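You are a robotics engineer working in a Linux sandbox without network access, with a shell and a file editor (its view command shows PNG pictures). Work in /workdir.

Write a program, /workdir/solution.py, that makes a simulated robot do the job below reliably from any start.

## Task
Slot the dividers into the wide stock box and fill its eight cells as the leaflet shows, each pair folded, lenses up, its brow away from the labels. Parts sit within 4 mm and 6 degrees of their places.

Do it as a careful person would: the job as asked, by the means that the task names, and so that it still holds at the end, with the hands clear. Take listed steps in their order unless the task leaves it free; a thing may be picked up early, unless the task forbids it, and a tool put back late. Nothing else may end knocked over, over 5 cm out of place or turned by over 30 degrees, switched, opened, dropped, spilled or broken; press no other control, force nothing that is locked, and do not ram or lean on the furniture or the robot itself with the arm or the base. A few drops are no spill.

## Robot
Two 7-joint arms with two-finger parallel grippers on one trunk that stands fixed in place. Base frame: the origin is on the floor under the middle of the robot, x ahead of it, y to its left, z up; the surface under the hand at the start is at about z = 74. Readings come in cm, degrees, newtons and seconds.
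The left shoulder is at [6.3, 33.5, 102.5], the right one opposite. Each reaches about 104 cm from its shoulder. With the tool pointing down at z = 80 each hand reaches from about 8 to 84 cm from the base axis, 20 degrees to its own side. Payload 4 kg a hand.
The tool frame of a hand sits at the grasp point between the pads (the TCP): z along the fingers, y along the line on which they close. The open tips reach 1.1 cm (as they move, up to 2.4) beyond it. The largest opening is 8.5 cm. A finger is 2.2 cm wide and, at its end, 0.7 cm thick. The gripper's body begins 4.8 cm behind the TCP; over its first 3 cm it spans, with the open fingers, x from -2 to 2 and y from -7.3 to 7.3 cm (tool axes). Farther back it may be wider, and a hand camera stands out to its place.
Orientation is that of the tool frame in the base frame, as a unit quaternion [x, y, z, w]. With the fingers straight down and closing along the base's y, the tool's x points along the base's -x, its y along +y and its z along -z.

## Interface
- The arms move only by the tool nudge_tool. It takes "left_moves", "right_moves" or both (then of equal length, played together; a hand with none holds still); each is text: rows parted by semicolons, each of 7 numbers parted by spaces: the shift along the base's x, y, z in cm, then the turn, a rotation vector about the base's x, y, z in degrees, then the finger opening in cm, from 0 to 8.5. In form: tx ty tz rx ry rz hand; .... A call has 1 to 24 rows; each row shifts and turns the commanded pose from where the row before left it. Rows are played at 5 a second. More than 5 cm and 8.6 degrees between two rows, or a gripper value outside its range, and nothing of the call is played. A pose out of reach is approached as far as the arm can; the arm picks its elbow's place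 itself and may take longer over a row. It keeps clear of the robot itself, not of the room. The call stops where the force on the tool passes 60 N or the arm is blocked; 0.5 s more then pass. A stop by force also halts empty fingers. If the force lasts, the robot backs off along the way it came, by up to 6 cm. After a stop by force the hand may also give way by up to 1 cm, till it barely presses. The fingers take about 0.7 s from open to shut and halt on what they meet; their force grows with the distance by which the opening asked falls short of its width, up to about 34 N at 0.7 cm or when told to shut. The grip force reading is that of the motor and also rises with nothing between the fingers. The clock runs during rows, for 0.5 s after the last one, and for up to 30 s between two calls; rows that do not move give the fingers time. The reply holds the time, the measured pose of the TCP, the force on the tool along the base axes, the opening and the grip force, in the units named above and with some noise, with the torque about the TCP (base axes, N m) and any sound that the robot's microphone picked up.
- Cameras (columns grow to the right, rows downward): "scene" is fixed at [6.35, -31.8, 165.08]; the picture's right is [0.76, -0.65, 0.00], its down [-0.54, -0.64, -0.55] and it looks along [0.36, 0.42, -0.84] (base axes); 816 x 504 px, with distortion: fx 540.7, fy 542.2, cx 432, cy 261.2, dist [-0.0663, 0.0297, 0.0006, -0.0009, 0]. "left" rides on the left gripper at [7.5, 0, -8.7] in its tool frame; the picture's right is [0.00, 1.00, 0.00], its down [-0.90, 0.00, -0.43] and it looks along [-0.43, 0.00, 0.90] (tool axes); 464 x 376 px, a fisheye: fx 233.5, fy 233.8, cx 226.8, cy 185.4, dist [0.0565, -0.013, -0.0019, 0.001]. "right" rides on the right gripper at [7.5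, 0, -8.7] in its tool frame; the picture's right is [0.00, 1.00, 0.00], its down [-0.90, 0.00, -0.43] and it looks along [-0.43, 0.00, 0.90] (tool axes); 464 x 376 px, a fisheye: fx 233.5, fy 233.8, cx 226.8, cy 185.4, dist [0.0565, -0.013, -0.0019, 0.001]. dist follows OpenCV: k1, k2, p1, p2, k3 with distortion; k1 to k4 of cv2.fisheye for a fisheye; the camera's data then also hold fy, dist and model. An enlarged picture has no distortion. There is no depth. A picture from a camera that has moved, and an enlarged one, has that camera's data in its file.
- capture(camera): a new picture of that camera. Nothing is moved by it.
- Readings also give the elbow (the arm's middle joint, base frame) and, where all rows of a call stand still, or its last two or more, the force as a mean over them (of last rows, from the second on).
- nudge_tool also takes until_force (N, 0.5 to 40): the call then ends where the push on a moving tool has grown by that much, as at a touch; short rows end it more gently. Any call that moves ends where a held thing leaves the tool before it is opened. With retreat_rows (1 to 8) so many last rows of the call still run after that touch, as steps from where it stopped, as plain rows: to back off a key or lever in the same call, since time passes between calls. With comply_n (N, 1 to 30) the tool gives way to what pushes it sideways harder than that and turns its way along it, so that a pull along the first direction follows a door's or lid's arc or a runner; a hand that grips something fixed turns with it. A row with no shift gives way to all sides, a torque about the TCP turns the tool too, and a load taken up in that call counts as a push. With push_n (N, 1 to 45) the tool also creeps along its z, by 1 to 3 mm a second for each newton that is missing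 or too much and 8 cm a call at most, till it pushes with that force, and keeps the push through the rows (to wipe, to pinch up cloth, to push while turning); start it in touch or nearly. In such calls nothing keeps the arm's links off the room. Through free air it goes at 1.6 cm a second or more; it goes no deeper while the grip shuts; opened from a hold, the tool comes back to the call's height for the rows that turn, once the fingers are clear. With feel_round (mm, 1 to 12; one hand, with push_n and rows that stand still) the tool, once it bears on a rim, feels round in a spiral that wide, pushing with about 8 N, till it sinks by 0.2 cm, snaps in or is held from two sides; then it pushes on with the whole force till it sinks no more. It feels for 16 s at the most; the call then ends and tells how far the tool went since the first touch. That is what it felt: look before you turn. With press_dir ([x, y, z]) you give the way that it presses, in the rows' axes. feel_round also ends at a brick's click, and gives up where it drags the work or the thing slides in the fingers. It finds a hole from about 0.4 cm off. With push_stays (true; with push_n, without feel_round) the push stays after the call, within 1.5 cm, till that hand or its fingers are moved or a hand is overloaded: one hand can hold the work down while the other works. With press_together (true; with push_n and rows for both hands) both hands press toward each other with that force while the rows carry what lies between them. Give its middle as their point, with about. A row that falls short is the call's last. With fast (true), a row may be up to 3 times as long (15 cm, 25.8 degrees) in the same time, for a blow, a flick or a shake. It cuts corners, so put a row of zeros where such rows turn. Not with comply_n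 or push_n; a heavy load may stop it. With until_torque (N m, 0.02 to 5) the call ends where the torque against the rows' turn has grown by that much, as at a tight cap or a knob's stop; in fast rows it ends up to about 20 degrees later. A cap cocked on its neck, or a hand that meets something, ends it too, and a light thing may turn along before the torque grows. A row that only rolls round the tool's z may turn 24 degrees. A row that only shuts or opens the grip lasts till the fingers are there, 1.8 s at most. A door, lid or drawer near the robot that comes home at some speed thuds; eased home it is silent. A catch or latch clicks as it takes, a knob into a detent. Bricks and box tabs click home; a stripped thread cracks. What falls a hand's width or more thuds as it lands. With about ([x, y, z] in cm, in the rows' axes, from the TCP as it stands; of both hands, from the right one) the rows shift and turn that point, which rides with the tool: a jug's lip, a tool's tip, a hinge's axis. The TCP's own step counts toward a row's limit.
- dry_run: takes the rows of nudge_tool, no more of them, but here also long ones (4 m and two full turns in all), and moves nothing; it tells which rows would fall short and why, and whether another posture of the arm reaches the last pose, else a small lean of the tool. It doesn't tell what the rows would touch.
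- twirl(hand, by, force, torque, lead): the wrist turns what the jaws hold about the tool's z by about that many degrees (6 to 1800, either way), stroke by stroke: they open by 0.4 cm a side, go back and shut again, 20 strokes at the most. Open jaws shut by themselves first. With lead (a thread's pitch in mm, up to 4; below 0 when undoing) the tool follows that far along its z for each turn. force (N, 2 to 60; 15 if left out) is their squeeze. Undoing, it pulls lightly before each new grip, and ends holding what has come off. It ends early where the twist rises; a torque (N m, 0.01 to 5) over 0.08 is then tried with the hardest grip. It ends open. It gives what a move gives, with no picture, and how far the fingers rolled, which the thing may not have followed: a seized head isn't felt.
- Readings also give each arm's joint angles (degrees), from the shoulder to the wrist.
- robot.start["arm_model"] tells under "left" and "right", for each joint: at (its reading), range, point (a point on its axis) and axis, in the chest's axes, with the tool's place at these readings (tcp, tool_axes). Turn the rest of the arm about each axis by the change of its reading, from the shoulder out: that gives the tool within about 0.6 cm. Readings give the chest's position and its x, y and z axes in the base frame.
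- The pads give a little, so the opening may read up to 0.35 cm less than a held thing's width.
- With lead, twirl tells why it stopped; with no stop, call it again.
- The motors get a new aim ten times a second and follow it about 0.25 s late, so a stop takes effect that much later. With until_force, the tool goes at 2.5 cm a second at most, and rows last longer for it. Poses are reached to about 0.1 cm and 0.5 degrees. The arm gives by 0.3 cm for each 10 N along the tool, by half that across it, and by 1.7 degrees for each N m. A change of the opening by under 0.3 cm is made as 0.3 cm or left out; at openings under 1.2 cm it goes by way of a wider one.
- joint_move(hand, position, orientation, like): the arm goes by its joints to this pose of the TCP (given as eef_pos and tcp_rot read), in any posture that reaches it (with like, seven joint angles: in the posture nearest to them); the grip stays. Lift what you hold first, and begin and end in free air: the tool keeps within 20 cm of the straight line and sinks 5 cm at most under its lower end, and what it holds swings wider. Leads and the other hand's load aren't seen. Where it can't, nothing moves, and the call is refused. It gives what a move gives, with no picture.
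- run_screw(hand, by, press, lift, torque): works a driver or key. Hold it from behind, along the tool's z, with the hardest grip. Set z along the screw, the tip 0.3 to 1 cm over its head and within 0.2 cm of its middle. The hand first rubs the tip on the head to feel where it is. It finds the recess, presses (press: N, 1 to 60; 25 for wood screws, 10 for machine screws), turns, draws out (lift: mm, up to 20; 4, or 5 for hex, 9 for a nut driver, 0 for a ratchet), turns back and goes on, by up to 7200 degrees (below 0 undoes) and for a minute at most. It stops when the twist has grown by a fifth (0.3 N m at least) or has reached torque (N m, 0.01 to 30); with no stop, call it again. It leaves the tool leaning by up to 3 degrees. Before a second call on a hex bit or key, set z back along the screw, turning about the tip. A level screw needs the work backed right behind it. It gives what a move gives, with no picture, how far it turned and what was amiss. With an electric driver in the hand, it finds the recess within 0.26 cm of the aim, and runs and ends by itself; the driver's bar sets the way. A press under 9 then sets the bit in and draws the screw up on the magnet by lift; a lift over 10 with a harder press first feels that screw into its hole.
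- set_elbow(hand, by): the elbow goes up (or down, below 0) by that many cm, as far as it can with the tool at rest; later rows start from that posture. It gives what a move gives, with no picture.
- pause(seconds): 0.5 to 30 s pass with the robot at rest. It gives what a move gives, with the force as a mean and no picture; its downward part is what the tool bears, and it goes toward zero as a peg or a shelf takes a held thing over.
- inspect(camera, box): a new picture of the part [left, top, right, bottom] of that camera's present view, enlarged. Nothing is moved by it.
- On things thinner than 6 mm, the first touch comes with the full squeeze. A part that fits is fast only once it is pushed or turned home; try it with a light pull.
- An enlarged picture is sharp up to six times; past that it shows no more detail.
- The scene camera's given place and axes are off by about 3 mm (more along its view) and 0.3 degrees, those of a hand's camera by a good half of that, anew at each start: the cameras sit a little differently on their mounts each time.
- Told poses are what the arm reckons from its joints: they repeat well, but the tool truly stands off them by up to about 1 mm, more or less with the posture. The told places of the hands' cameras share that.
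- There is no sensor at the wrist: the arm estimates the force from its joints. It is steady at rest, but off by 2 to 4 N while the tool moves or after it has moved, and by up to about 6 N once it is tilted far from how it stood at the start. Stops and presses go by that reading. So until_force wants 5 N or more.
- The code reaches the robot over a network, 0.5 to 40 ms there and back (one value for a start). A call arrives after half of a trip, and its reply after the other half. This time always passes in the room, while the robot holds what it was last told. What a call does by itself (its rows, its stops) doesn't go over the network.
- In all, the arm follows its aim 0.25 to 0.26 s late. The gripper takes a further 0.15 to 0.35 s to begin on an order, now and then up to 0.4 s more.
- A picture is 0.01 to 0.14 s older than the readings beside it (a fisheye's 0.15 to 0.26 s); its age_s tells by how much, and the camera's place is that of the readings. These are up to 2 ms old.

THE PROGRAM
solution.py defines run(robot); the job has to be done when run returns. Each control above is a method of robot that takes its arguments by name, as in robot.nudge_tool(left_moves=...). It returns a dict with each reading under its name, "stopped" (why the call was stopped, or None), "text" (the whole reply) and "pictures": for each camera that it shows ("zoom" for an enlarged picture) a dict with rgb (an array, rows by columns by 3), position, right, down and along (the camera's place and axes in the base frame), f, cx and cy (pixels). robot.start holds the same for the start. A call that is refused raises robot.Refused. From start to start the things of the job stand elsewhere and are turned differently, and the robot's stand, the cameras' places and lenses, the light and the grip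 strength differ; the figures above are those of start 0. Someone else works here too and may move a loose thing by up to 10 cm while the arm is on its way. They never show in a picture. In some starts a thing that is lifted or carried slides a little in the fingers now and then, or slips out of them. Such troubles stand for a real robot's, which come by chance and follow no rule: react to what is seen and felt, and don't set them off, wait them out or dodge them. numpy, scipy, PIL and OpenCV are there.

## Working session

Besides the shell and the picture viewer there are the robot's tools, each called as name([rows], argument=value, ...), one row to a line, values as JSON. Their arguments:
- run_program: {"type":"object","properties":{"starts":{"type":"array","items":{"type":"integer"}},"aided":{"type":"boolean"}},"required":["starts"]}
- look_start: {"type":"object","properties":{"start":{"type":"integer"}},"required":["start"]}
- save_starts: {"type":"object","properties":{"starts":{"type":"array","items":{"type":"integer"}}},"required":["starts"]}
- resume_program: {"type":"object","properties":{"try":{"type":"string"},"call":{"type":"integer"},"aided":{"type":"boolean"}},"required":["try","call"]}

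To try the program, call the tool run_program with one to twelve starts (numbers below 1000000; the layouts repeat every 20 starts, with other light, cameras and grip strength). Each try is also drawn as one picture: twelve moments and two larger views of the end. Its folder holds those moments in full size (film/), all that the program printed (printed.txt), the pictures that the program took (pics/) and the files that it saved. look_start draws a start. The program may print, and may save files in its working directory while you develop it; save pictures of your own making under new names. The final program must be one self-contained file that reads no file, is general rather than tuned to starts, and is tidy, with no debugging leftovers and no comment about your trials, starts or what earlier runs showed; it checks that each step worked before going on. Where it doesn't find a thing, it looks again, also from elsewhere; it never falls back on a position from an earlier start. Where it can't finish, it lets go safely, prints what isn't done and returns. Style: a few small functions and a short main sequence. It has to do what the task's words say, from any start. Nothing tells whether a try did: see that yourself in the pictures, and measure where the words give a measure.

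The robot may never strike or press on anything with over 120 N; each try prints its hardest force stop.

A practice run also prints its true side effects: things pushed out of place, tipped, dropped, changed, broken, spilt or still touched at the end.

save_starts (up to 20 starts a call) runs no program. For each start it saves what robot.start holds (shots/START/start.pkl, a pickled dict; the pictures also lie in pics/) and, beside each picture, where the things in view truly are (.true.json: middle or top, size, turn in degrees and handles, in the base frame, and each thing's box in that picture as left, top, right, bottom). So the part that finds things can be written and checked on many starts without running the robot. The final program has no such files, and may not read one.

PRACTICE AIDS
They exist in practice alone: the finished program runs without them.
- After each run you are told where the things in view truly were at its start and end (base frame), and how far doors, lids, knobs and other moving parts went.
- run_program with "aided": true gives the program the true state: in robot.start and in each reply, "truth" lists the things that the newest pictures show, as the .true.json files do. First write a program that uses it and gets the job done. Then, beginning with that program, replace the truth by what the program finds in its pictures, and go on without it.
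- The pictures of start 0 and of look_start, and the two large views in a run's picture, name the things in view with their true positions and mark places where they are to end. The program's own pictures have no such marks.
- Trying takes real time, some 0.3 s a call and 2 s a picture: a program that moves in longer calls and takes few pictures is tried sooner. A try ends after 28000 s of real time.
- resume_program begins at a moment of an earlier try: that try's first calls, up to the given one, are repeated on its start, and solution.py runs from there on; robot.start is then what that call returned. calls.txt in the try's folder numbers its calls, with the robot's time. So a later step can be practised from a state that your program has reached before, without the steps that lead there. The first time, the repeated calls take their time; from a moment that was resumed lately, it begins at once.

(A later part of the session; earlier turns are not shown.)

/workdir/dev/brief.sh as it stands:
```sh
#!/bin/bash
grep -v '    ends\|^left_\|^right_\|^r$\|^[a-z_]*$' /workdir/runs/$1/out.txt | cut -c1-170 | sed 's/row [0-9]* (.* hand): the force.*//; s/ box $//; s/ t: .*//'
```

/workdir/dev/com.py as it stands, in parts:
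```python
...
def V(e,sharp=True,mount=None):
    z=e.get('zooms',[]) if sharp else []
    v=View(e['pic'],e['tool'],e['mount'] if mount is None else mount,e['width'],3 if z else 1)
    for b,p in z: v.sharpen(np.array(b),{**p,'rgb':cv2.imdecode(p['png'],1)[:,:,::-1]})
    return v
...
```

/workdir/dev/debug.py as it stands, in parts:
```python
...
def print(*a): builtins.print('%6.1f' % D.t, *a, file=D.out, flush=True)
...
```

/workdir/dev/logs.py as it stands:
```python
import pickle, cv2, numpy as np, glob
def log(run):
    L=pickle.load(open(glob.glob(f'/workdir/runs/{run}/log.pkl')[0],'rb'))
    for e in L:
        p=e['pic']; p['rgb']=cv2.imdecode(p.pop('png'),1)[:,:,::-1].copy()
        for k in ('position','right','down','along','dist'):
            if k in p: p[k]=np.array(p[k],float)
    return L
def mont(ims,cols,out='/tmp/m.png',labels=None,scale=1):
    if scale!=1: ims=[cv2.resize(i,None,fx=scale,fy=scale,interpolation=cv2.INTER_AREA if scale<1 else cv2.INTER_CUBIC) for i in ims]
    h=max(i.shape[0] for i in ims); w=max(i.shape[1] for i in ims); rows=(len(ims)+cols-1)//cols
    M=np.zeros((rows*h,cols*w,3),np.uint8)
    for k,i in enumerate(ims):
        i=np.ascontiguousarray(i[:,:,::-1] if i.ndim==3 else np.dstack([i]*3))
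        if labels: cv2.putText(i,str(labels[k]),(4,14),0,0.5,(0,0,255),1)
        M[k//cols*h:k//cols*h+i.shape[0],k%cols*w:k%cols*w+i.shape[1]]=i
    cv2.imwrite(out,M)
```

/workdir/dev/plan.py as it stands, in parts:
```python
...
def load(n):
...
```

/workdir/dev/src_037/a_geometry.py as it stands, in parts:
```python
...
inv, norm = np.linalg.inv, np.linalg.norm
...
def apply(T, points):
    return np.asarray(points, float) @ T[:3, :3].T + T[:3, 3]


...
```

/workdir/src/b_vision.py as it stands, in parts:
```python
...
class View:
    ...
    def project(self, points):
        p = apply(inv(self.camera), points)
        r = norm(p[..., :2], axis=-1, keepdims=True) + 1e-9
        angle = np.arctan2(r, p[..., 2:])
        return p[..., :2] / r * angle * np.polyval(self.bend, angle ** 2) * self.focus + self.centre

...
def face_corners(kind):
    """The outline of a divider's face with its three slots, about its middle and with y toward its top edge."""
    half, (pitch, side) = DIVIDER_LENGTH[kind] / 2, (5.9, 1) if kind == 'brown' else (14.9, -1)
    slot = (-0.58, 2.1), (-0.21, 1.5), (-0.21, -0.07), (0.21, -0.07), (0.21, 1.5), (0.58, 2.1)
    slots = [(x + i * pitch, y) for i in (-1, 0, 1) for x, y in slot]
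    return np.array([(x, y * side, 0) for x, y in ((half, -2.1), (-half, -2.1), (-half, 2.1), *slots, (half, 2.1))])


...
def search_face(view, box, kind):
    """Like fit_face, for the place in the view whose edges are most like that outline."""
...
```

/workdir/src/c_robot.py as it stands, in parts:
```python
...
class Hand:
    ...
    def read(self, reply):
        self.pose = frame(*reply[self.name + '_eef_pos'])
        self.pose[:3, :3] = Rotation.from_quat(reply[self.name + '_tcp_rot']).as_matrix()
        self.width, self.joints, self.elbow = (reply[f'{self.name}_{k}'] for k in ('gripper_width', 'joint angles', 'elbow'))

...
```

run_program(starts=[178,192,193,194,195,196,197,199], aided=true)

```text
start 178: the program ran to its end; ended at 167 s after 116 calls; force stops 0; side effects: none; picture: runs/039_start178/film.png
truly, at the start (base frame, cm): brown divider middle [43.0, -29.7, 77.0], turned 0.0 degrees; white divider middle [55.1, 8.7, 77.0], turned -90.0 degrees; brown divider middle [43.0, -33.2, 77.0], turned 0.0 degrees; white divider middle [58.2, 8.7, 77.0], turned -90.0 degrees; brown divider middle [43.0, -36.7, 77.0], turned 0.0 degrees; white divider middle [61.3, 8.7, 77.0], turned -90.0 degrees; red sunglasses middle [57.3, -18.1, 76.2], turned -94.0 degrees; yellow sunglasses middle [32.4, 35.5, 76.2], turned -94.0 degrees; green sunglasses middle [40.7, -18.1, 76.2], turned -96.0 degrees; blue sunglasses middle [49.0, 35.5, 76.2], turned -96.0 degrees; red reading glasses middle [65.9, 36.5, 75.6], turned -130.0 degrees; yellow reading glasses middle [49.1, -18.1, 76.2], turned -88.0 degrees; green reading glasses middle [40.8, 35.5, 76.2], turned -88.0 degrees; blue reading glasses middle [32.5, -18.1, 76.2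], turned -85.0 degrees; right temple arm middle [41.2, 36.1, 75.7], turned to 87.6 degrees (shut 88.0, open 0.0); left temple arm middle [41.3, 35.1, 75.1], turned to 85.0 degrees (shut 85.0, open 0.0)
truly, at the end (base frame, cm): brown divider middle [39.9, 23.6, 77.4], turned 0.0 degrees; white divider middle [55.1, 8.7, 77.0], turned -90.0 degrees; brown divider middle [40.0, 8.6, 77.4], turned 0.0 degrees; white divider middle [58.2, 8.7, 77.0], turned -90.0 degrees; brown divider middle [43.0, -36.7, 77.0], turned 0.0 degrees; white divider middle [61.3, 8.7, 77.0], turned -90.0 degrees; red sunglasses middle [57.3, -18.1, 76.2], turned -94.0 degrees; yellow sunglasses middle [32.4, 35.5, 76.2], turned -94.0 degrees; green sunglasses middle [40.7, -18.1, 76.2], turned -96.0 degrees; blue sunglasses middle [49.0, 35.5, 76.2], turned -96.0 degrees; red reading glasses middle [65.9, 36.5, 75.6], turned -130.0 degrees; yellow reading glasses middle [49.1, -18.1, 76.2], turned -88.0 degrees; green reading glasses middle [40.7, 35.5, 76.2], turned -88.0 degrees; blue reading glasses middle [32.5, -18.1, 76.2], turned -85.0 degrees; wide stock box middle [39.9, 8.6, 76.6], turned -90.0 degrees; stock box board middle [45.0, 3.5, 75.0], turned -90.0 degrees
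truly, parts that move: right temple arm turns from 88 (shut) to 0 (open) degrees: 87.6 at the start, 87.6 to 87.6 on the way, 87.6 at the end; left temple arm turns from 85 (shut) to 0 (open) degrees: 85 at the start, 85 to 85 on the way, 85 at the end; right temple arm turns from 88 (shut) to 0 (open) degrees: 87.6 at the start, 87.6 to 87.6 on the way, 87.6 at the end; right temple arm turns from 88 (shut) to 0 (open) degrees: 87.6 at the start, 87.6 to 87.6 on the way, 87.6 at the end; left temple arm turns from 85 (shut) to 0 (open) degrees: 85 at the start, 85 to 85 on the way, 85 at the end; left temple arm turns from 85 (shut) to 0 (open) degrees: 85 at the start, 85 to 85 on the way, 85 at the end

start 192: the program ran to its end; ended at 498 s after 407 calls; force stops 0; side effects: none; picture: runs/039_start192/film.png
truly, at the start (base frame, cm): brown divider middle [43.0, -34.7, 77.0], turned 0.0 degrees; white divider middle [55.1, 3.7, 77.0], turned -90.0 degrees; brown divider middle [43.0, -38.2, 77.0], turned 0.0 degrees; white divider middle [58.2, 3.7, 77.0], turned -90.0 degrees; brown divider middle [43.0, -41.7, 77.0], turned 0.0 degrees; white divider middle [61.3, 3.7, 77.0], turned -90.0 degrees; red sunglasses middle [57.3, -23.1, 76.2], turned -94.0 degrees; yellow sunglasses middle [32.4, 30.5, 76.2], turned -94.0 degrees; green sunglasses middle [40.7, -23.1, 76.2], turned -96.0 degrees; blue sunglasses middle [49.0, 30.5, 76.2], turned -96.0 degrees; red reading glasses middle [57.4, 30.5, 76.2], turned -85.0 degrees; yellow reading glasses middle [49.1, -23.1, 76.2], turned -88.0 degrees; green reading glasses middle [40.8, 30.5, 76.2], turned -88.0 degrees; blue reading glasses middle [32.5, -23.1, 76.2], turned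 -85.0 degrees; right temple arm middle [49.6, -22.5, 75.7], turned to 87.6 degrees (shut 88.0, open 0.0); left temple arm middle [49.6, -23.5, 75.1], turned to 85.0 degrees (shut 85.0, open 0.0)
truly, at the end (base frame, cm): brown divider middle [40.1, 18.7, 77.4], turned 0.0 degrees; white divider middle [55.1, 3.7, 77.0], turned -90.0 degrees; brown divider middle [50.1, -39.0, 76.2], turned -2.0 degrees; white divider middle [58.2, 3.7, 77.0], turned -90.0 degrees; brown divider middle [40.2, 3.8, 77.4], turned 0.0 degrees; white divider middle [61.3, 3.7, 77.0], turned -90.0 degrees; red sunglasses middle [57.3, -23.1, 76.2], turned -94.0 degrees; yellow sunglasses middle [32.4, 30.5, 76.2], turned -94.0 degrees; green sunglasses middle [40.7, -23.1, 76.2], turned -96.0 degrees; blue sunglasses middle [49.0, 30.5, 76.2], turned -96.0 degrees; red reading glasses middle [57.4, 30.5, 76.2], turned -85.0 degrees; yellow reading glasses middle [49.1, -23.1, 76.2], turned -88.0 degrees; green reading glasses middle [40.8, 30.5, 76.2], turned -88.0 degrees; blue reading glasses middle [32.5, -23.1, 76.2], turned -85.0 degrees; right temple arm middle [41.3, 31.1, 75.7], turned to 87.6 degrees (shut 88.0, open 0.0); left temple arm middle [41.5, -23.6, 75.1], turned to 85.0 degrees (shut 85.0, open 0.0)
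truly, parts that move: right temple arm turns from 88 (shut) to 0 (open) degrees: 87.6 at the start, 87.6 to 87.6 on the way, 87.6 at the end; left temple arm turns from 85 (shut) to 0 (open) degrees: 85 at the start, 85 to 85 on the way, 85 at the end; right temple arm turns from 88 (shut) to 0 (open) degrees: 87.6 at the start, 87.6 to 87.6 on the way, 87.6 at the end; right temple arm turns from 88 (shut) to 0 (open) degrees: 87.6 at the start, 87.6 to 87.6 on the way, 87.6 at the end; right temple arm turns from 88 (shut) to 0 (open) degrees: 87.6 at the start, 87.6 to 87.6 on the way, 87.6 at the end; right temple arm turns from 88 (shut) to 0 (open) degrees: 87.6 at the start, 87.6 to 87.6 on the way, 87.6 at the end; left temple arm turns from 85 (shut) to 0 (open) degrees: 85 at the start, 85 to 85 on the way, 85 at the end; left temple arm turns from 85 (shut) to 0 (open) degrees: 85 at the start, 85 to 85 on the way, 85 at the end

start 193: the program ran to its end; ended at 561 s after 461 calls; force stops 0; side effects: none; picture: runs/039_start193/film.png
truly, at the start (base frame, cm): brown divider middle [48.0, -39.7, 77.0], turned 0.0 degrees; white divider middle [60.1, -1.3, 77.0], turned -90.0 degrees; brown divider middle [48.0, -43.2, 77.0], turned 0.0 degrees; white divider middle [63.2, -1.3, 77.0], turned -90.0 degrees; brown divider middle [48.0, -46.7, 77.0], turned 0.0 degrees; white divider middle [66.3, -1.3, 77.0], turned -90.0 degrees; red sunglasses middle [62.3, -28.1, 76.2], turned -94.0 degrees; yellow sunglasses middle [37.4, 25.5, 76.2], turned -94.0 degrees; green sunglasses middle [45.7, -28.1, 76.2], turned -96.0 degrees; blue sunglasses middle [54.0, 25.5, 76.2], turned -96.0 degrees; red reading glasses middle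 [62.4, 25.5, 76.2], turned -85.0 degrees; yellow reading glasses middle [54.1, -28.1, 76.2], turned -88.0 degrees; green reading glasses middle [45.8, 25.5, 76.2], turned -88.0 degrees; blue reading glasses middle [37.5, -28.1, 76.2], turned -85.0 degrees; left temple arm middle [46.5, -28.6, 75.1], turned to 85.0 degrees (shut 85.0, open 0.0); right temple arm middle [54.6, -27.5, 75.7], turned to 87.6 degrees (shut 88.0, open 0.0)
truly, at the end (base frame, cm): brown divider middle [45.0, 13.8, 77.4], turned 0.0 degrees; white divider middle [60.1, -1.3, 77.0], turned -90.0 degrees; brown divider middle [45.0, -1.2, 77.4], turned 0.0 degrees; white divider middle [63.2, -1.3, 77.0], turned -90.0 degrees; brown divider middle [48.0, -43.6, 76.2], turned 0.0 degrees; white divider middle [66.3, -1.3, 77.0], turned -90.0 degrees; red sunglasses middle [62.3, -28.1, 76.2], turned -94.0 degrees; yellow sunglasses middle [37.4, 25.5, 76.2], turned -94.0 degrees; green sunglasses middle [45.7, -28.1, 76.2], turned -96.0 degrees; blue sunglasses middle [54.0, 25.5, 76.2], turned -96.0 degrees; red reading glasses middle [62.4, 25.5, 76.2], turned -85.0 degrees; yellow reading glasses middle [54.1, -28.1, 76.2], turned -88.0 degrees; green reading glasses middle [45.8, 25.5, 76.2], turned -88.0 degrees; blue reading glasses middle [37.5, -28.1, 76.2], turned -85.0 degrees; right temple arm middle [46.6, -27.6, 75.7], turned to 87.6 degrees (shut 88.0, open 0.0); left temple arm middle [38.0, -28.5, 75.1], turned to 85.0 degrees (shut 85.0, open 0.0)
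truly, parts that move: left temple arm turns from 85 (shut) to 0 (open) degrees: 85 at the start, 85 to 85 on the way, 85 at the end; right temple arm turns from 88 (shut) to 0 (open) degrees: 87.6 at the start, 87.6 to 87.6 on the way, 87.6 at the end; right temple arm turns from 88 (shut) to 0 (open) degrees: 87.6 at the start, 87.6 to 87.6 on the way, 87.6 at the end; right temple arm turns from 88 (shut) to 0 (open) degrees: 87.6 at the start, 87.6 to 87.6 on the way, 87.6 at the end; right temple arm turns from 88 (shut) to 0 (open) degrees: 87.6 at the start, 87.6 to 87.6 on the way, 87.6 at the end; right temple arm turns from 88 (shut) to 0 (open) degrees: 87.6 at the start, 87.6 to 87.6 on the way, 87.6 at the end; left temple arm turns from 85 (shut) to 0 (open) degrees: 85 at the start, 85 to 85 on the way, 85 at the end; left temple arm turns from 85 (shut) to 0 (open) degrees: 85 at the start, 85 to 85 on the way, 85 at the end

start 194: the program ran to its end; ended at 196 s after 149 calls; force stops 0; side effects: none; picture: runs/039_start194/film.png
truly, at the start (base frame, cm): brown divider middle [38.0, -34.7, 77.0], turned 0.0 degrees; white divider middle [50.1, 3.7, 77.0], turned -90.0 degrees; brown divider middle [38.0, -38.2, 77.0], turned 0.0 degrees; white divider middle [53.2, 3.7, 77.0], turned -90.0 degrees; brown divider middle [38.0, -41.7, 77.0], turned 0.0 degrees; white divider middle [56.3, 3.7, 77.0], turned -90.0 degrees; red sunglasses middle [52.3, -23.1, 76.2], turned -94.0 degrees; yellow sunglasses middle [27.4, 30.5, 76.2], turned -94.0 degrees; green sunglasses middle [35.7, -23.1, 76.2], turned -96.0 degrees; blue sunglasses middle [44.0, 30.5, 76.2], turned -96.0 degrees; red reading glasses middle [52.4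, 30.5, 76.2], turned -85.0 degrees; yellow reading glasses middle [44.1, -23.1, 76.2], turned -88.0 degrees; green reading glasses middle [35.8, 30.5, 76.2], turned -88.0 degrees; blue reading glasses middle [27.5, -23.1, 76.2], turned -85.0 degrees; right temple arm middle [44.6, -22.5, 75.7], turned to 87.6 degrees (shut 88.0, open 0.0); left temple arm middle [44.6, -23.5, 75.1], turned to 85.0 degrees (shut 85.0, open 0.0)
truly, at the end (base frame, cm): brown divider middle [35.2, 18.9, 77.4], turned 0.0 degrees; white divider middle [50.1, 3.7, 77.0], turned -90.0 degrees; brown divider middle [35.1, 4.0, 77.4], turned 0.0 degrees; white divider middle [53.2, 3.7, 77.0], turned -90.0 degrees; brown divider middle [35.1, -11.0, 77.4], turned 0.0 degrees; white divider middle [56.3, 3.7, 77.0], turned -90.0 degrees; red sunglasses middle [52.3, -23.1, 76.2], turned -94.0 degrees; yellow sunglasses middle [27.4, 30.5, 76.2], turned -94.0 degrees; green sunglasses middle [35.7, -23.1, 76.2], turned -96.0 degrees; blue sunglasses middle [44.0, 30.5, 76.2], turned -96.0 degrees; red reading glasses middle [52.3, 30.5, 76.2], turned -85.0 degrees; yellow reading glasses middle [44.1, -23.1, 76.2], turned -88.0 degrees; green reading glasses middle [35.7, 30.5, 76.2], turned -88.0 degrees; blue reading glasses middle [27.5, -23.1, 76.2], turned -85.0 degrees; right temple arm middle [27.9, -22.5, 75.7], turned to 87.6 degrees (shut 88.0, open 0.0); left temple arm middle [28.0, -23.5, 75.1], turned to 85.0 degrees (shut 85.0, open 0.0)
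truly, parts that move: right temple arm turns from 88 (shut) to 0 (open) degrees: 87.6 at the start, 87.6 to 87.6 on the way, 87.6 at the end; left temple arm turns from 85 (shut) to 0 (open) degrees: 85 at the start, 85 to 85 on the way, 85 at the end; right temple arm turns from 88 (shut) to 0 (open) degrees: 87.6 at the start, 87.6 to 87.6 on the way, 87.6 at the end; right temple arm turns from 88 (shut) to 0 (open) degrees: 87.6 at the start, 87.6 to 87.6 on the way, 87.6 at the end; right temple arm turns from 88 (shut) to 0 (open) degrees: 87.6 at the start, 87.6 to 87.6 on the way, 87.6 at the end; left temple arm turns from 85 (shut) to 0 (open) degrees: 85 at the start, 85 to 85 on the way, 85 at the end; left temple arm turns from 85 (shut) to 0 (open) degrees: 85 at the start, 85 to 85 on the way, 85 at the end

start 195: the program ran to its end; ended at 119 s after 83 calls; force stops 0; side effects: none; picture: runs/039_start195/film.png
truly, at the start (base frame, cm): brown divider middle [59.9, -44.4, 77.0], turned 12.0 degrees; white divider middle [63.8, -4.3, 77.0], turned -78.0 degrees; brown divider middle [60.7, -47.8, 77.0], turned 12.0 degrees; white divider middle [66.8, -3.7, 77.0], turned -78.0 degrees; brown divider middle [61.4, -51.2, 77.0], turned 12.0 degrees; white divider middle [69.8, -3.0, 77.0], turned -78.0 degrees; red sunglasses middle [71.5, -30.1, 76.2], turned -82.0 degrees; yellow sunglasses middle [36.0, 17.2, 76.2], turned -82.0 degrees; green sunglasses middle [55.3, -33.5, 76.2], turned -84.0 degrees; blue sunglasses middle [52.2, 20.6, 76.2], turned -84.0 degrees; red reading glasses middle [72.7, 21.4, 75.3], turned -109.0 degrees; yellow reading glasses middle [63.4, -31.8, 76.2], turned -76.0 degrees;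 green reading glasses middle [44.2, 18.9, 76.2], turned -76.0 degrees; blue reading glasses middle [47.2, -35.2, 76.2], turned -73.0 degrees; right temple arm middle [47.5, -34.6, 75.7], turned to 87.6 degrees (shut 88.0, open 0.0); left temple arm middle [56.1, -33.9, 75.1], turned to 85.0 degrees (shut 85.0, open 0.0)
truly, at the end (base frame, cm): brown divider middle [46.2, 7.5, 77.4], turned 12.0 degrees; white divider middle [63.8, -4.3, 77.0], turned -78.0 degrees; brown divider middle [60.7, -47.8, 77.0], turned 12.0 degrees; white divider middle [66.8, -3.7, 77.0], turned -78.0 degrees; brown divider middle [61.4, -51.2, 77.0], turned 12.0 degrees; white divider middle [69.8, -3.0, 77.0], turned -78.0 degrees; red sunglasses middle [71.5, -30.1, 76.2], turned -82.0 degrees; yellow sunglasses middle [36.0, 17.2, 76.2], turned -82.0 degrees; green sunglasses middle [55.3, -33.5, 76.2], turned -84.0 degrees; blue sunglasses middle [52.2, 20.6, 76.2], turned -84.0 degrees; red reading glasses middle [72.7, 21.4, 75.3], turned -109.0 degrees; yellow reading glasses middle [63.4, -31.8, 76.2], turned -76.0 degrees; green reading glasses middle [44.2, 18.9, 76.2], turned -76.0 degrees; blue reading glasses middle [47.2, -35.2, 76.2], turned -73.0 degrees; left temple arm middle [36.9, 16.9, 75.1], turned to 85.0 degrees (shut 85.0, open 0.0); right temple arm middle [36.7, 17.8, 75.7], turned to 87.6 degrees (shut 88.0, open 0.0)
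truly, parts that move: right temple arm turns from 88 (shut) to 0 (open) degrees: 87.6 at the start, 87.6 to 87.6 on the way, 87.6 at the end; left temple arm turns from 85 (shut) to 0 (open) degrees: 85 at the start, 85 to 85 on the way, 85 at the end; right temple arm turns from 88 (shut) to 0 (open) degrees: 87.6 at the start, 87.6 to 87.6 on the way, 87.6 at the end; right temple arm turns from 88 (shut) to 0 (open) degrees: 87.6 at the start, 87.6 to 87.6 on the way, 87.6 at the end; right temple arm turns from 88 (shut) to 0 (open) degrees: 87.6 at the start, 87.6 to 87.6 on the way, 87.6 at the end; left temple arm turns from 85 (shut) to 0 (open) degrees: 85 at the start, 85 to 85 on the way, 85 at the end; left temple arm turns from 85 (shut) to 0 (open) degrees: 85 at the start, 85 to 85 on the way, 85 at the end

start 196: the program ran to its end; ended at 202 s after 146 calls; force stops 0; side effects: none; picture: runs/039_start196/film.png
truly, at the start (base frame, cm): brown divider middle [58.0, -34.7, 77.0], turned 0.0 degrees; white divider middle [70.1, 3.7, 77.0], turned -90.0 degrees; brown divider middle [58.0, -38.2, 77.0], turned 0.0 degrees; white divider middle [73.2, 3.7, 77.0], turned -90.0 degrees; brown divider middle [58.0, -41.7, 77.0], turned 0.0 degrees; white divider middle [76.3, 3.7, 77.0], turned -90.0 degrees; red sunglasses middle [72.3, -23.1, 76.2], turned -94.0 degrees; yellow sunglasses middle [47.4, 30.5, 76.2], turned -94.0 degrees; green sunglasses middle [55.7, -23.1, 76.2], turned -96.0 degrees; blue sunglasses middle [64.0, 30.5, 76.2], turned -96.0 degrees; red reading glasses middle [72.4, 30.5, 76.2], turned -85.0 degrees; yellow reading glasses middle [64.1, -23.1, 76.2], turned -88.0 degrees; green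 reading glasses middle [55.8, 30.5, 76.2], turned -88.0 degrees; blue reading glasses middle [47.5, -23.1, 76.2], turned -85.0 degrees; right temple arm middle [56.3, 31.1, 75.7], turned to 87.6 degrees (shut 88.0, open 0.0); left temple arm middle [56.3, 30.1, 75.1], turned to 85.0 degrees (shut 85.0, open 0.0)
truly, at the end (base frame, cm): brown divider middle [55.0, 18.5, 77.4], turned 0.0 degrees; white divider middle [70.1, 3.7, 77.0], turned -90.0 degrees; brown divider middle [55.0, 3.6, 77.4], turned 0.0 degrees; white divider middle [73.2, 3.7, 77.0], turned -90.0 degrees; brown divider middle [55.0, -11.4, 77.4], turned 0.0 degrees; white divider middle [76.3, 3.7, 77.0], turned -90.0 degrees; red sunglasses middle [72.3, -23.1, 76.2], turned -94.0 degrees; yellow sunglasses middle [47.4, 30.5, 76.2], turned -94.0 degrees; green sunglasses middle [55.7, -23.1, 76.2], turned -96.0 degrees; blue sunglasses middle [64.0, 30.5, 76.2], turned -96.0 degrees; red reading glasses middle [72.4, 30.5, 76.2], turned -85.0 degrees; yellow reading glasses middle [64.1, -23.1, 76.2], turned -88.0 degrees; green reading glasses middle [55.8, 30.5, 76.2], turned -88.0 degrees; blue reading glasses middle [47.5, -23.1, 76.2], turned -85.0 degrees; right temple arm middle [47.9, -22.5, 75.7], turned to 87.6 degrees (shut 88.0, open 0.0); left temple arm middle [48.0, -23.5, 75.1], turned to 85.0 degrees (shut 85.0, open 0.0)
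truly, parts that move: right temple arm turns from 88 (shut) to 0 (open) degrees: 87.6 at the start, 87.6 to 87.6 on the way, 87.6 at the end; left temple arm turns from 85 (shut) to 0 (open) degrees: 85 at the start, 85 to 85 on the way, 85 at the end; right temple arm turns from 88 (shut) to 0 (open) degrees: 87.6 at the start, 87.6 to 87.6 on the way, 87.6 at the end; right temple arm turns from 88 (shut) to 0 (open) degrees: 87.6 at the start, 87.6 to 87.6 on the way, 87.6 at the end; right temple arm turns from 88 (shut) to 0 (open) degrees: 87.6 at the start, 87.6 to 87.6 on the way, 87.6 at the end; right temple arm turns from 88 (shut) to 0 (open) degrees: 87.6 at the start, 87.6 to 87.6 on the way, 87.6 at the end; right temple arm turns from 88 (shut) to 0 (open) degrees: 87.6 at the start, 87.6 to 87.6 on the way, 87.6 at the end; right temple arm turns from 88 (shut) to 0 (open) degrees: 87.6 at the start, 87.6 to 87.6 on the way, 87.6 at the end

start 197: the program ran to its end; ended at 123 s after 84 calls; force stops 0; side effects: none; picture: runs/039_start197/film.png
truly, at the start (base frame, cm): brown divider middle [48.0, -39.7, 77.0], turned 0.0 degrees; white divider middle [60.1, -1.3, 77.0], turned -90.0 degrees; brown divider middle [48.0, -43.2, 77.0], turned 0.0 degrees; white divider middle [63.2, -1.3, 77.0], turned -90.0 degrees; brown divider middle [48.0, -46.7, 77.0], turned 0.0 degrees; white divider middle [66.3, -1.3, 77.0], turned -90.0 degrees; red sunglasses middle [62.3, -28.1, 76.2], turned -94.0 degrees; yellow sunglasses middle [37.4, 25.5, 76.2], turned -94.0 degrees; green sunglasses middle [45.7, -28.1, 76.2], turned -96.0 degrees; blue sunglasses middle [54.0, 25.5, 76.2], turned -96.0 degrees; red reading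 glasses middle [71.0, 31.4, 75.5], turned -104.0 degrees; yellow reading glasses middle [54.1, -28.1, 76.2], turned -88.0 degrees; green reading glasses middle [45.8, 25.5, 76.2], turned -88.0 degrees; blue reading glasses middle [37.5, -28.1, 76.2], turned -85.0 degrees; right temple arm middle [54.6, -27.5, 75.7], turned to 87.6 degrees (shut 88.0, open 0.0); left temple arm middle [54.6, -28.5, 75.1], turned to 85.0 degrees (shut 85.0, open 0.0)
truly, at the end (base frame, cm): brown divider middle [45.1, 13.5, 77.4], turned 0.0 degrees; white divider middle [60.1, -1.3, 77.0], turned -90.0 degrees; brown divider middle [48.0, -43.2, 77.0], turned 0.0 degrees; white divider middle [63.2, -1.3, 77.0], turned -90.0 degrees; brown divider middle [48.0, -46.7, 77.0], turned 0.0 degrees; white divider middle [66.3, -1.3, 77.0], turned -90.0 degrees; red sunglasses middle [62.3, -28.1, 76.2], turned -94.0 degrees; yellow sunglasses middle [37.4, 25.5, 76.2], turned -94.0 degrees; green sunglasses middle [45.7, -28.1, 76.2], turned -96.0 degrees; blue sunglasses middle [54.0, 25.5, 76.2], turned -96.0 degrees; red reading glasses middle [71.0, 31.4, 75.5], turned -104.0 degrees; yellow reading glasses middle [54.1, -28.1, 76.2], turned -88.0 degrees; green reading glasses middle [45.8, 25.5, 76.2], turned -88.0 degrees; blue reading glasses middle [37.5, -28.1, 76.2], turned -85.0 degrees; left temple arm middle [38.2, 25.0, 75.1], turned to 85.0 degrees (shut 85.0, open 0.0); right temple arm middle [38.2, 26.0, 75.7], turned to 87.6 degrees (shut 88.0, open 0.0)
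truly, parts that move: right temple arm turns from 88 (shut) to 0 (open) degrees: 87.6 at the start, 87.6 to 87.6 on the way, 87.6 at the end; left temple arm turns from 85 (shut) to 0 (open) degrees: 85 at the start, 85 to 85 on the way, 85 at the end; right temple arm turns from 88 (shut) to 0 (open) degrees: 87.6 at the start, 87.6 to 87.6 on the way, 87.6 at the end; right temple arm turns from 88 (shut) to 0 (open) degrees: 87.6 at the start, 87.6 to 87.6 on the way, 87.6 at the end; right temple arm turns from 88 (shut) to 0 (open) degrees: 87.6 at the start, 87.6 to 87.6 on the way, 87.6 at the end; right temple arm turns from 88 (shut) to 0 (open) degrees: 87.6 at the start, 87.6 to 87.6 on the way, 87.6 at the end; left temple arm turns from 85 (shut) to 0 (open) degrees: 85 at the start, 85 to 85 on the way, 85 at the end; left temple arm turns from 85 (shut) to 0 (open) degrees: 85 at the start, 85 to 85 on the way, 85 at the end

start 199: the program ran to its end; ended at 560 s after 437 calls; force stops 0; side effects: none; picture: runs/039_start199/film.png
truly, at the start (base frame, cm): brown divider middle [53.0, -29.7, 77.0], turned 0.0 degrees; white divider middle [65.1, 8.7, 77.0], turned -90.0 degrees; brown divider middle [53.0, -33.2, 77.0], turned 0.0 degrees; white divider middle [68.2, 8.7, 77.0], turned -90.0 degrees; brown divider middle [53.0, -36.7, 77.0], turned 0.0 degrees; white divider middle [71.3, 8.7, 77.0], turned -90.0 degrees; red sunglasses middle [67.3, -18.1, 76.2], turned -94.0 degrees; yellow sunglasses middle [42.4, 35.5, 76.2], turned -94.0 degrees; green sunglasses middle [50.7, -18.1, 76.2], turned -96.0 degrees; blue sunglasses middle [59.0, 35.5, 76.2], turned -96.0 degrees; red reading glasses middle [67.4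, 35.5, 76.2], turned -85.0 degrees; yellow reading glasses middle [59.1, -18.1, 76.2], turned -88.0 degrees; green reading glasses middle [50.8, 35.5, 76.2], turned -88.0 degrees; blue reading glasses middle [42.5, -18.1, 76.2], turned -85.0 degrees; right temple arm middle [51.3, 36.1, 75.7], turned to 87.6 degrees (shut 88.0, open 0.0); left temple arm middle [51.3, 35.1, 75.1], turned to 85.0 degrees (shut 85.0, open 0.0)
truly, at the end (base frame, cm): brown divider middle [50.5, 2.1, 78.5], turned 0.0 degrees; white divider middle [65.1, 8.7, 77.0], turned -90.0 degrees; brown divider middle [49.8, -2.4, 77.1], turned 1.0 degrees; white divider middle [68.2, 8.7, 77.0], turned -90.0 degrees; brown divider middle [53.0, -36.7, 77.0], turned 0.0 degrees; white divider middle [71.3, 8.7, 77.0], turned -90.0 degrees; red sunglasses middle [67.3, -18.1, 76.2], turned -94.0 degrees; yellow sunglasses middle [42.4, 35.5, 76.2], turned -94.0 degrees; green sunglasses middle [50.7, -18.1, 76.2], turned -96.0 degrees; blue sunglasses middle [59.0, 35.5, 76.2], turned -96.0 degrees; red reading glasses middle [67.4, 35.5, 76.2], turned -85.0 degrees; yellow reading glasses middle [59.1, -18.1, 76.2], turned -88.0 degrees; green reading glasses middle [50.8, 35.5, 76.2], turned -88.0 degrees; blue reading glasses middle [42.5, -18.1, 76.2], turned -85.0 degrees; right temple arm middle [59.6, -17.5, 75.7], turned to 87.6 degrees (shut 88.0, open 0.0); left temple arm middle [59.6, -18.5, 75.1], turned to 85.0 degrees (shut 85.0, open 0.0)
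truly, parts that move: right temple arm turns from 88 (shut) to 0 (open) degrees: 87.6 at the start, 87.6 to 87.6 on the way, 87.6 at the end; left temple arm turns from 85 (shut) to 0 (open) degrees: 85 at the start, 85 to 85 on the way, 85 at the end; right temple arm turns from 88 (shut) to 0 (open) degrees: 87.6 at the start, 87.6 to 87.6 on the way, 87.6 at the end; right temple arm turns from 88 (shut) to 0 (open) degrees: 87.6 at the start, 87.6 to 87.6 on the way, 87.6 at the end; right temple arm turns from 88 (shut) to 0 (open) degrees: 87.6 at the start, 87.6 to 87.6 on the way, 87.6 at the end; right temple arm turns from 88 (shut) to 0 (open) degrees: 87.6 at the start, 87.6 to 87.6 on the way, 87.6 at the end; left temple arm turns from 85 (shut) to 0 (open) degrees: 85 at the start, 85 to 85 on the way, 85 at the end; left temple arm turns from 85 (shut) to 0 (open) degrees: 85 at the start, 85 to 85 on the way, 85 at the end
```

```bash
cd /workdir; for s in 192 193 199; do echo "### $s"; dev/brief.sh 039_start$s | awk '/DROP/{p=1} p' | cut -c1-150 | head -32; done
```

```text
### 192
 115.0   DROP 0.3047782815790936 -1.80093371377141 -0.5364054424006977
 115.0 middle brown divider: INJECTED drop
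 176.2 survey 10
 190.2   fallen [2.58 -43.92 -1.09] y axis [-0.01 -0.94 -0.33] [43.0, -39.9, 77.0] [42.94 -40.11 77.27]
 190.2 middle brown divider: no hand can take it where it lies
 203.4   divider at [2.86 -41.43 -0.48] yaw 0.1 pitch -0.3 from rough [-0.09 0.63 -1.21] err [-0.03 -2.32 1.21] true top 78.2 tilt 62
 208.6     stop call 165 right [42.9, -37.61, 79.08] F [-0.5, 2.1, 2.6] w 1.39 
 209.6     stop call 166 right [42.91, -37.61, 79.1] F [-0.5, 1.1, 2.5] w 1.39 
 209.6     feel left 0.82 w 1.39
 212.7 middle brown divider: the fingers did not close on it
 274.8 survey 10
 288.3   fallen [2.86 -43.84 -1.10] y axis [-0.00 -0.97 0.26] [43.0, -39.9, 77.0] [43.14 -40.02 77.27]
 288.3   handover right shift 9.0 shown [40.26 -3.18 78.66] [-1.00 0.00 0.00] RELAY
 292.4     feel left 0.18 w 5.41
 297.5 middle brown divider: the fingers did not close on it
 299.2     SHORT right [34.19 -38.72 86.50] [34.20 -39.60 87.31] [12 16 10 132 20 36 -20] [32 2 14 38 -2]
 312.0   divider at [2.90 -43.16 0.69] yaw 0.1 pitch -0.0 from rough [-0.01 -1.04 0.01] err [-0.12 0.15 -0.82] true top 77.5 tilt 55
 320.1 middle brown divider: the fingers did not close on it
 329.9   divider at [2.86 -41.11 0.69] yaw -0.1 pitch -0.0 from rough [-0.05 1.01 0.00] err [-0.08 -1.90 -0.81] true top 77.5 tilt 55
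 338.7 middle brown divider: the fingers did not close on it
 340.4     SHORT right [42.51 -37.21 87.43] [42.52 -36.96 87.90] [-12 19 -6 120 3 35 4] [37 -6 18 36 6]
 353.2   divider at [2.86 -41.45 -0.64] yaw -1.1 pitch 0.4 from rough [-0.04 0.72 -1.31] err [-0.06 -1.61 0.51] true top 77.5 tilt 55
 358.1     stop call 290 right [42.88, -37.55, 79.39] F [0.7, -0.5, 2.1] w 1.39 
 359.1     stop call 291 right [42.83, -37.5, 79.42] F [-0.3, -1.2, 3.8] w 1.39 
 359.1     feel left 1.23 w 1.39
 363.2 middle brown divider: the fingers did not close on it
 364.9     SHORT right [42.59 -37.52 87.36] [42.56 -37.33 87.88] [-15 20 -9 120 4 36 2] [38 -7 19 37 5]
 415.3     set_elbow left [68 37 47 91 -25 51 -16] -> [47 31 12 90 3 48 -39]
 426.1 survey 10
 458.9 survey 10
 467.9   divider at [2.83 -45.60 0.68] yaw -0.4 pitch -0.0 from rough [-2.37 0.00 -0.02] err [-0.11 -0.04 0.08] true top 79.1 tilt 0
 488.9     stop call 403 right [39.79, 3.86, 82.25] F [0.2, 0.9, 0.8] w 0.27 
### 193
 155.6   DROP 0.7590071945882535 -1.328375608695826 1.1446845843239748
 155.6 right brown divider: INJECTED drop
 207.6     set_elbow left [62 37 40 88 -21 51 -18] -> [51 34 22 88 -6 48 -30]
 221.3 survey 10
 258.3 survey 10
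 258.3 right brown divider: none is to be seen
 289.1     set_elbow right [-52 24 -58 133 -22 19 14] -> [-39 18 -40 133 -44 24 37]
 316.4     set_elbow left [65 40 46 86 -26 54 -16] -> [49 34 17 86 -2 50 -34]
 327.5 survey 10
 363.9 survey 10
 363.9 right brown divider: none is to be seen
 393.3     set_elbow right [-49 23 -55 133 -26 20 19] -> [-32 17 -32 133 -48 27 41]
 421.6     set_elbow left [66 41 41 81 -22 55 -25] -> [58 38 25 80 -8 53 -35]
 432.1 survey 10
 474.1 survey 10
 474.1 right brown divider: none is to be seen
 504.2     set_elbow right [-49 23 -55 133 -28 20 22] -> [-32 17 -31 134 -50 27 43]
 531.8     set_elbow left [67 39 48 89 -27 53 -15] -> [50 33 19 88 -3 49 -34]
 545.5 survey 10
 560.8 TIME CAP
 560.8 real 1069 cpu 131 calls 461 pics 158 elbow 36
### 199
  81.2   DROP 0.6773032405576414 -0.875526016959733 2.9861041784893407
  81.2 left brown divider: INJECTED drop
 139.3 survey 10
 153.1   fallen [2.57 -38.84 -1.68] y axis [0.08 -1.00 -0.03] [53.2, -30.0, 76.2] [53.19 -30.02 76.49]
 153.1   handover right shift 9.0 shown [50.56 1.81 78.47] [-1.00 -0.08 0.00] RELAY
 157.4     stop call 121 right [44.31, -30.72, 78.22] F [-0.7, 1.6, 1.3] w 5.31 
 157.4     feel left 0.44 w 5.31
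 165.7 left brown divider: the fingers did not close on it
 203.9     set_elbow left [61 19 58 120 -25 38 12] -> [55 17 50 120 -19 36 6]
 211.7     set_elbow left [21 36 42 91 -35 52 33] -> [8 32 22 90 -19 47 21]
 225.8 survey 10
 241.2   fallen [2.84 -39.70 -1.77] y axis [0.01 -1.00 -0.03] [53.4, -30.9, 76.2] [53.38 -30.92 76.46]
 241.2   handover right shift 3.0 shown [50.51 1.78 78.54] [-1.00 -0.01 0.00] RELAY
 250.9     took right 4.49 F [0.6, -2.2, 0.0]
 262.2     stop call 199 right [47.49, 1.73, 80.8] F [-1.1, 0.0, 1.0] w 4.49 
 264.1     stop call 200 right [47.51, 1.76, 80.76] F [-0.5, 0.3, 0.4] w 4.49 
 264.1     feel left 0.91 w 4.49
 281.8 left brown divider: it does not stand where it was
 328.2     set_elbow left [44 45 42 74 -29 58 -3] -> [36 42 25 73 -14 55 -12]
 339.6 survey 10
 354.3   fallen [0.06 -6.85 0.90] y axis [0.01 -1.00 -0.02] [50.6, 1.9, 78.5] [50.54 1.88 79.10]
 354.3   handover left shift -9.0 shown [50.45 8.73 97.20] [-0.94 -0.00 0.34] 
 369.2     took left 4.49 F [0.0, 0.2, -1.9]
 378.3     stop call 297 right [50.47, 5.53, 100.35] F [-0.5, 1.6, -2.2] w 3.04 
 416.8 left brown divider: it does not stand where it was
 463.7     set_elbow left [49 43 42 77 -28 57 -6] -> [41 40 25 77 -14 54 -15]
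 475.1 survey 10
 490.2   fallen [0.03 -6.75 0.68] y axis [0.01 -1.00 -0.07] [50.5, 2.0, 78.5] [50.59 1.90 78.94]
 490.2   handover left shift -6.0 shown [58.60 8.61 97.26] [-0.94 0.00 0.34] 
 505.0     took left 4.49 F [-0.1, -0.7, 1.0]
 514.4     stop call 403 right [58.6, 5.6, 100.28] F [-0.7, -0.3, -1.1] w 3.0 
 552.8 left brown divider: it does not stand where it was
```

```bash
cd /workdir; ls runs/039_start199/film; sed -n '290,312p' runs/039_start199/calls.txt | cut -c1-200; python - <<'E'
import pickle,numpy as np
J=pickle.load(open('runs/039_start199/joints.pkl','rb'))
for j in J:
    if 286<=j[0]<=304: print(j[0],j[1],j[2],j[3],np.round(j[4],2),j[7])
E
```

```text
00_0s.png
01_33s.png
02_57s.png
03_87s.png
04_115s.png
05_153s.png
06_183s.png
07_241s.png
08_303s.png
09_374s.png
10_469s.png
11_560s.png
290 357.5 s nudge_tool
291 361.4 s nudge_tool
292 363.3 s nudge_tool
293 369.2 s nudge_tool
294 370.8 s nudge_tool
295 373.7 s nudge_tool
296 376.8 s nudge_tool
297 378.3 s nudge_tool
298 380.0 s nudge_tool
299 381.7 s nudge_tool
300 383.5 s nudge_tool
301 384.6 s nudge_tool
302 387.5 s nudge_tool
303 388.7 s nudge_tool
304 391.2 s nudge_tool
305 396.4 s nudge_tool
306 397.9 s nudge_tool
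307 399.7 s nudge_tool
308 403.6 s nudge_tool
309 405.6 s nudge_tool
310 405.6 s capture
311 405.6 s inspect
312 405.7 s inspect
286 339.6 right [51.23, -33.22, 91.88] [0.99 0.   0.12 0.  ] [-0.1, 1.6, -0.8]
288 354.3 right [45.68, 2.36, 93.1] [0.99 0.   0.12 0.  ] [-1.4, 1.4, -0.8]
290 357.5 right [39.93, -33.47, 94.21] [ 1.  0.  0. -0.] [-1.1, 1.0, -0.2]
291 361.4 left [59.63, 1.82, 83.19] [ 1.    0.   -0.01 -0.01] [0.8, -0.5, 0.3]
292 363.3 left [59.54, 1.93, 80.25] [ 1.    0.   -0.   -0.01] [1.1, -0.1, 0.3]
293 369.2 left [59.51, 1.92, 80.26] [ 1.    0.   -0.01 -0.01] [0.0, 0.2, -1.9]
294 370.8 left [59.43, 1.96, 88.03] [ 1.    0.   -0.   -0.01] [1.5, -1.2, -0.7]
295 373.7 left [59.26, 9.58, 95.0] [ 0.91  0.07 -0.16  0.38] [2.5, 0.7, -1.2]
296 376.8 right [50.39, 4.96, 101.15] [ 0.92 -0.11 -0.04 -0.36] [-1.2, 1.3, -1.8]
297 378.3 right [50.47, 5.53, 100.35] [ 0.92 -0.11 -0.04 -0.36] [-0.5, 1.6, -2.2]
298 380.0 right [50.48, 5.52, 100.35] [ 0.92 -0.11 -0.04 -0.36] [-0.7, 1.6, -2.0]
299 381.7 right [50.48, 5.52, 100.36] [ 0.92 -0.11 -0.04 -0.36] [-0.7, 1.6, -2.2]
300 383.5 right [50.48, 5.51, 100.36] [ 0.92 -0.11 -0.04 -0.36] [-0.8, 2.0, -2.4]
301 384.6 right [50.43, 0.03, 106.28] [ 0.92 -0.11 -0.04 -0.36] [-0.1, 0.8, -1.8]
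302 387.5 right [40.05, -33.26, 94.16] [ 1. -0.  0. -0.] [-0.4, 0.9, -1.1]
303 388.7 left [59.37, 9.9, 94.72] [ 0.91  0.06 -0.16  0.37] [1.0, -0.2, -1.2]
304 391.2 left [59.53, 1.88, 88.12] [ 1.    0.   -0.   -0.01] [0.8, -1.5, -1.5]
```

View /workdir/runs/039_start199/film.png

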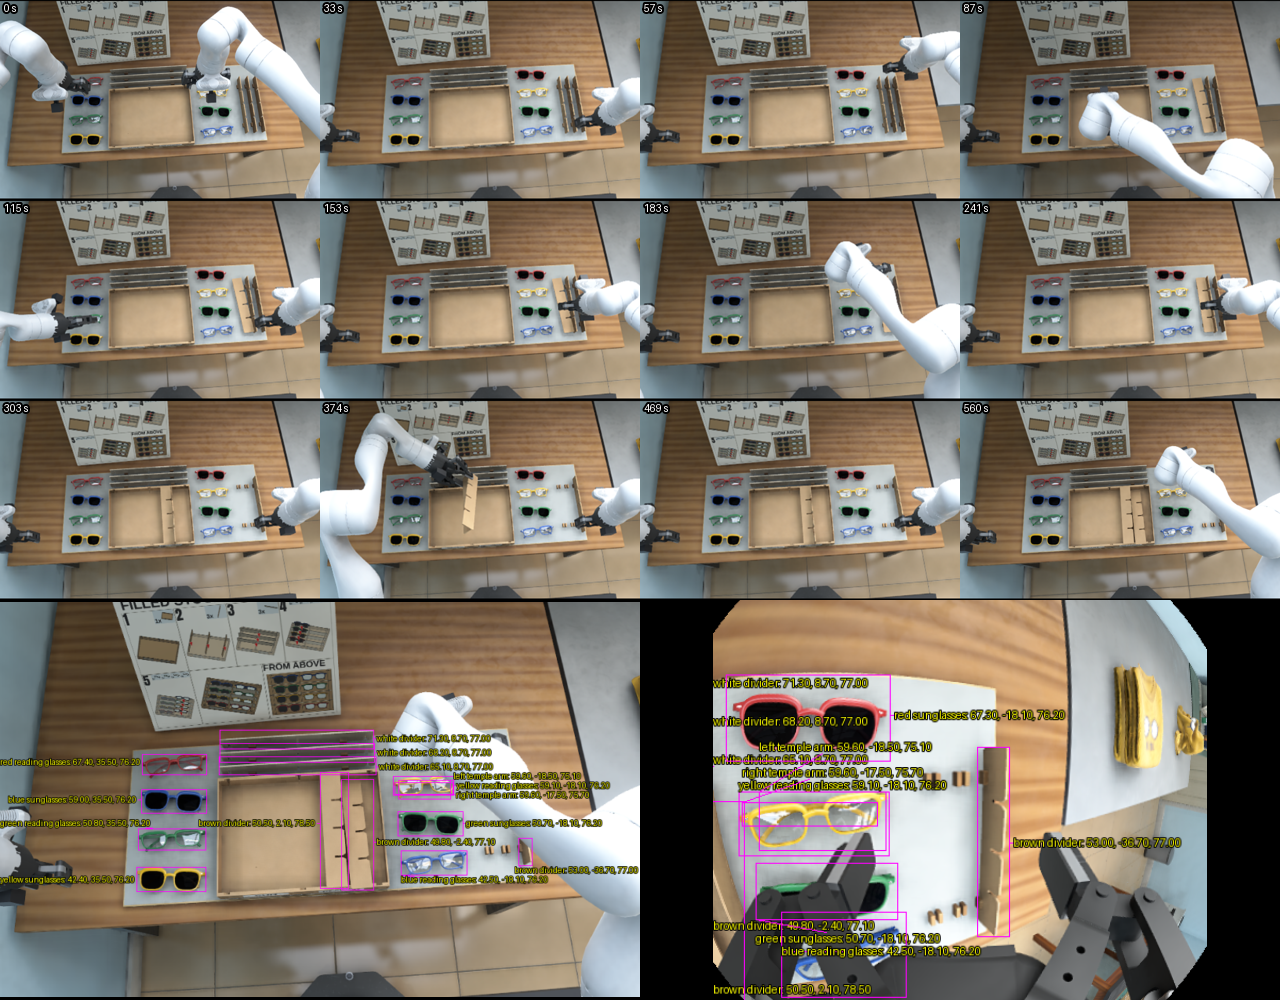

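```bash
cd /workdir; grep -h "took" runs/036*/out.txt runs/037*/out.txt | awk '{print $4}' | sort -n | tr '\n' ' '; cat > dev/t66.py <<'E'
exec(open('/workdir/dev/com.py').read())
L=log('039_start193'); ims=[]
for i,e in enumerate(L[:62]):
    if e['tag'] in('survey','find_fallen') and i>20:
        v=V(e); y=apply(inv(e['box']),v.eye)
        if y[1]<-20:
            s,T=search_face(v,e['box'],'brown'); print(i,e['tag'],y,round(s,2),(inv(e['box'])@T)[:3,3],T[:3,1])
            im=cv2.resize(e['pic']['rgb'],None,fx=1.2,fy=1.2)
            cv2.polylines(im,[np.int32(v.project(apply(T,face_corners('brown')))*1.2)],True,(0,255,0),1); ims.append(im)
mont(ims[:6],3)
E
python dev/t66.py
```

```text
0.31 0.31 0.32 0.32 0.32 0.32 0.33 0.35 0.36 0.41 1.92 4.16 4.2 4.2 4.2 4.2 4.2 4.2 4.2 4.2 4.21 4.21 4.21 4.21 4.23 4.24 4.24 47 survey [ -0.22 -24.24  24.04] 0.64 [  2.8  -42.6   -2.03] [ 0.01  1.   -0.03]
48 survey [ 13.66 -24.11  24.18] 0.7 [  8.89 -41.82  -0.14] [-0.01  0.88 -0.48]
49 survey [ 13.74 -42.11  24.07] 0.77 [  2.73 -42.49  -1.74] [ 0.  1. -0.]
50 survey [  6.22 -42.2   24.13] 0.86 [  2.7  -42.53  -2.  ] [-0.    1.   -0.04]
51 find_fallen [  2.61 -42.61  22.16] 0.73 [  2.78 -42.48  -1.6 ] [-0.    1.   -0.07]
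52 find_fallen [  2.83 -42.58  22.37] 0.63 [  2.74 -42.48  -1.64] [-0.    1.   -0.06]
60 survey [  8.89 -31.27  24.11] 0.67 [  2.87 -42.45  -1.93] [-0.    1.   -0.03]
61 survey [ 16.5  -31.54  24.11] 0.56 [  2.98 -42.43  -1.85] [-0.01  1.    0.  ]
```

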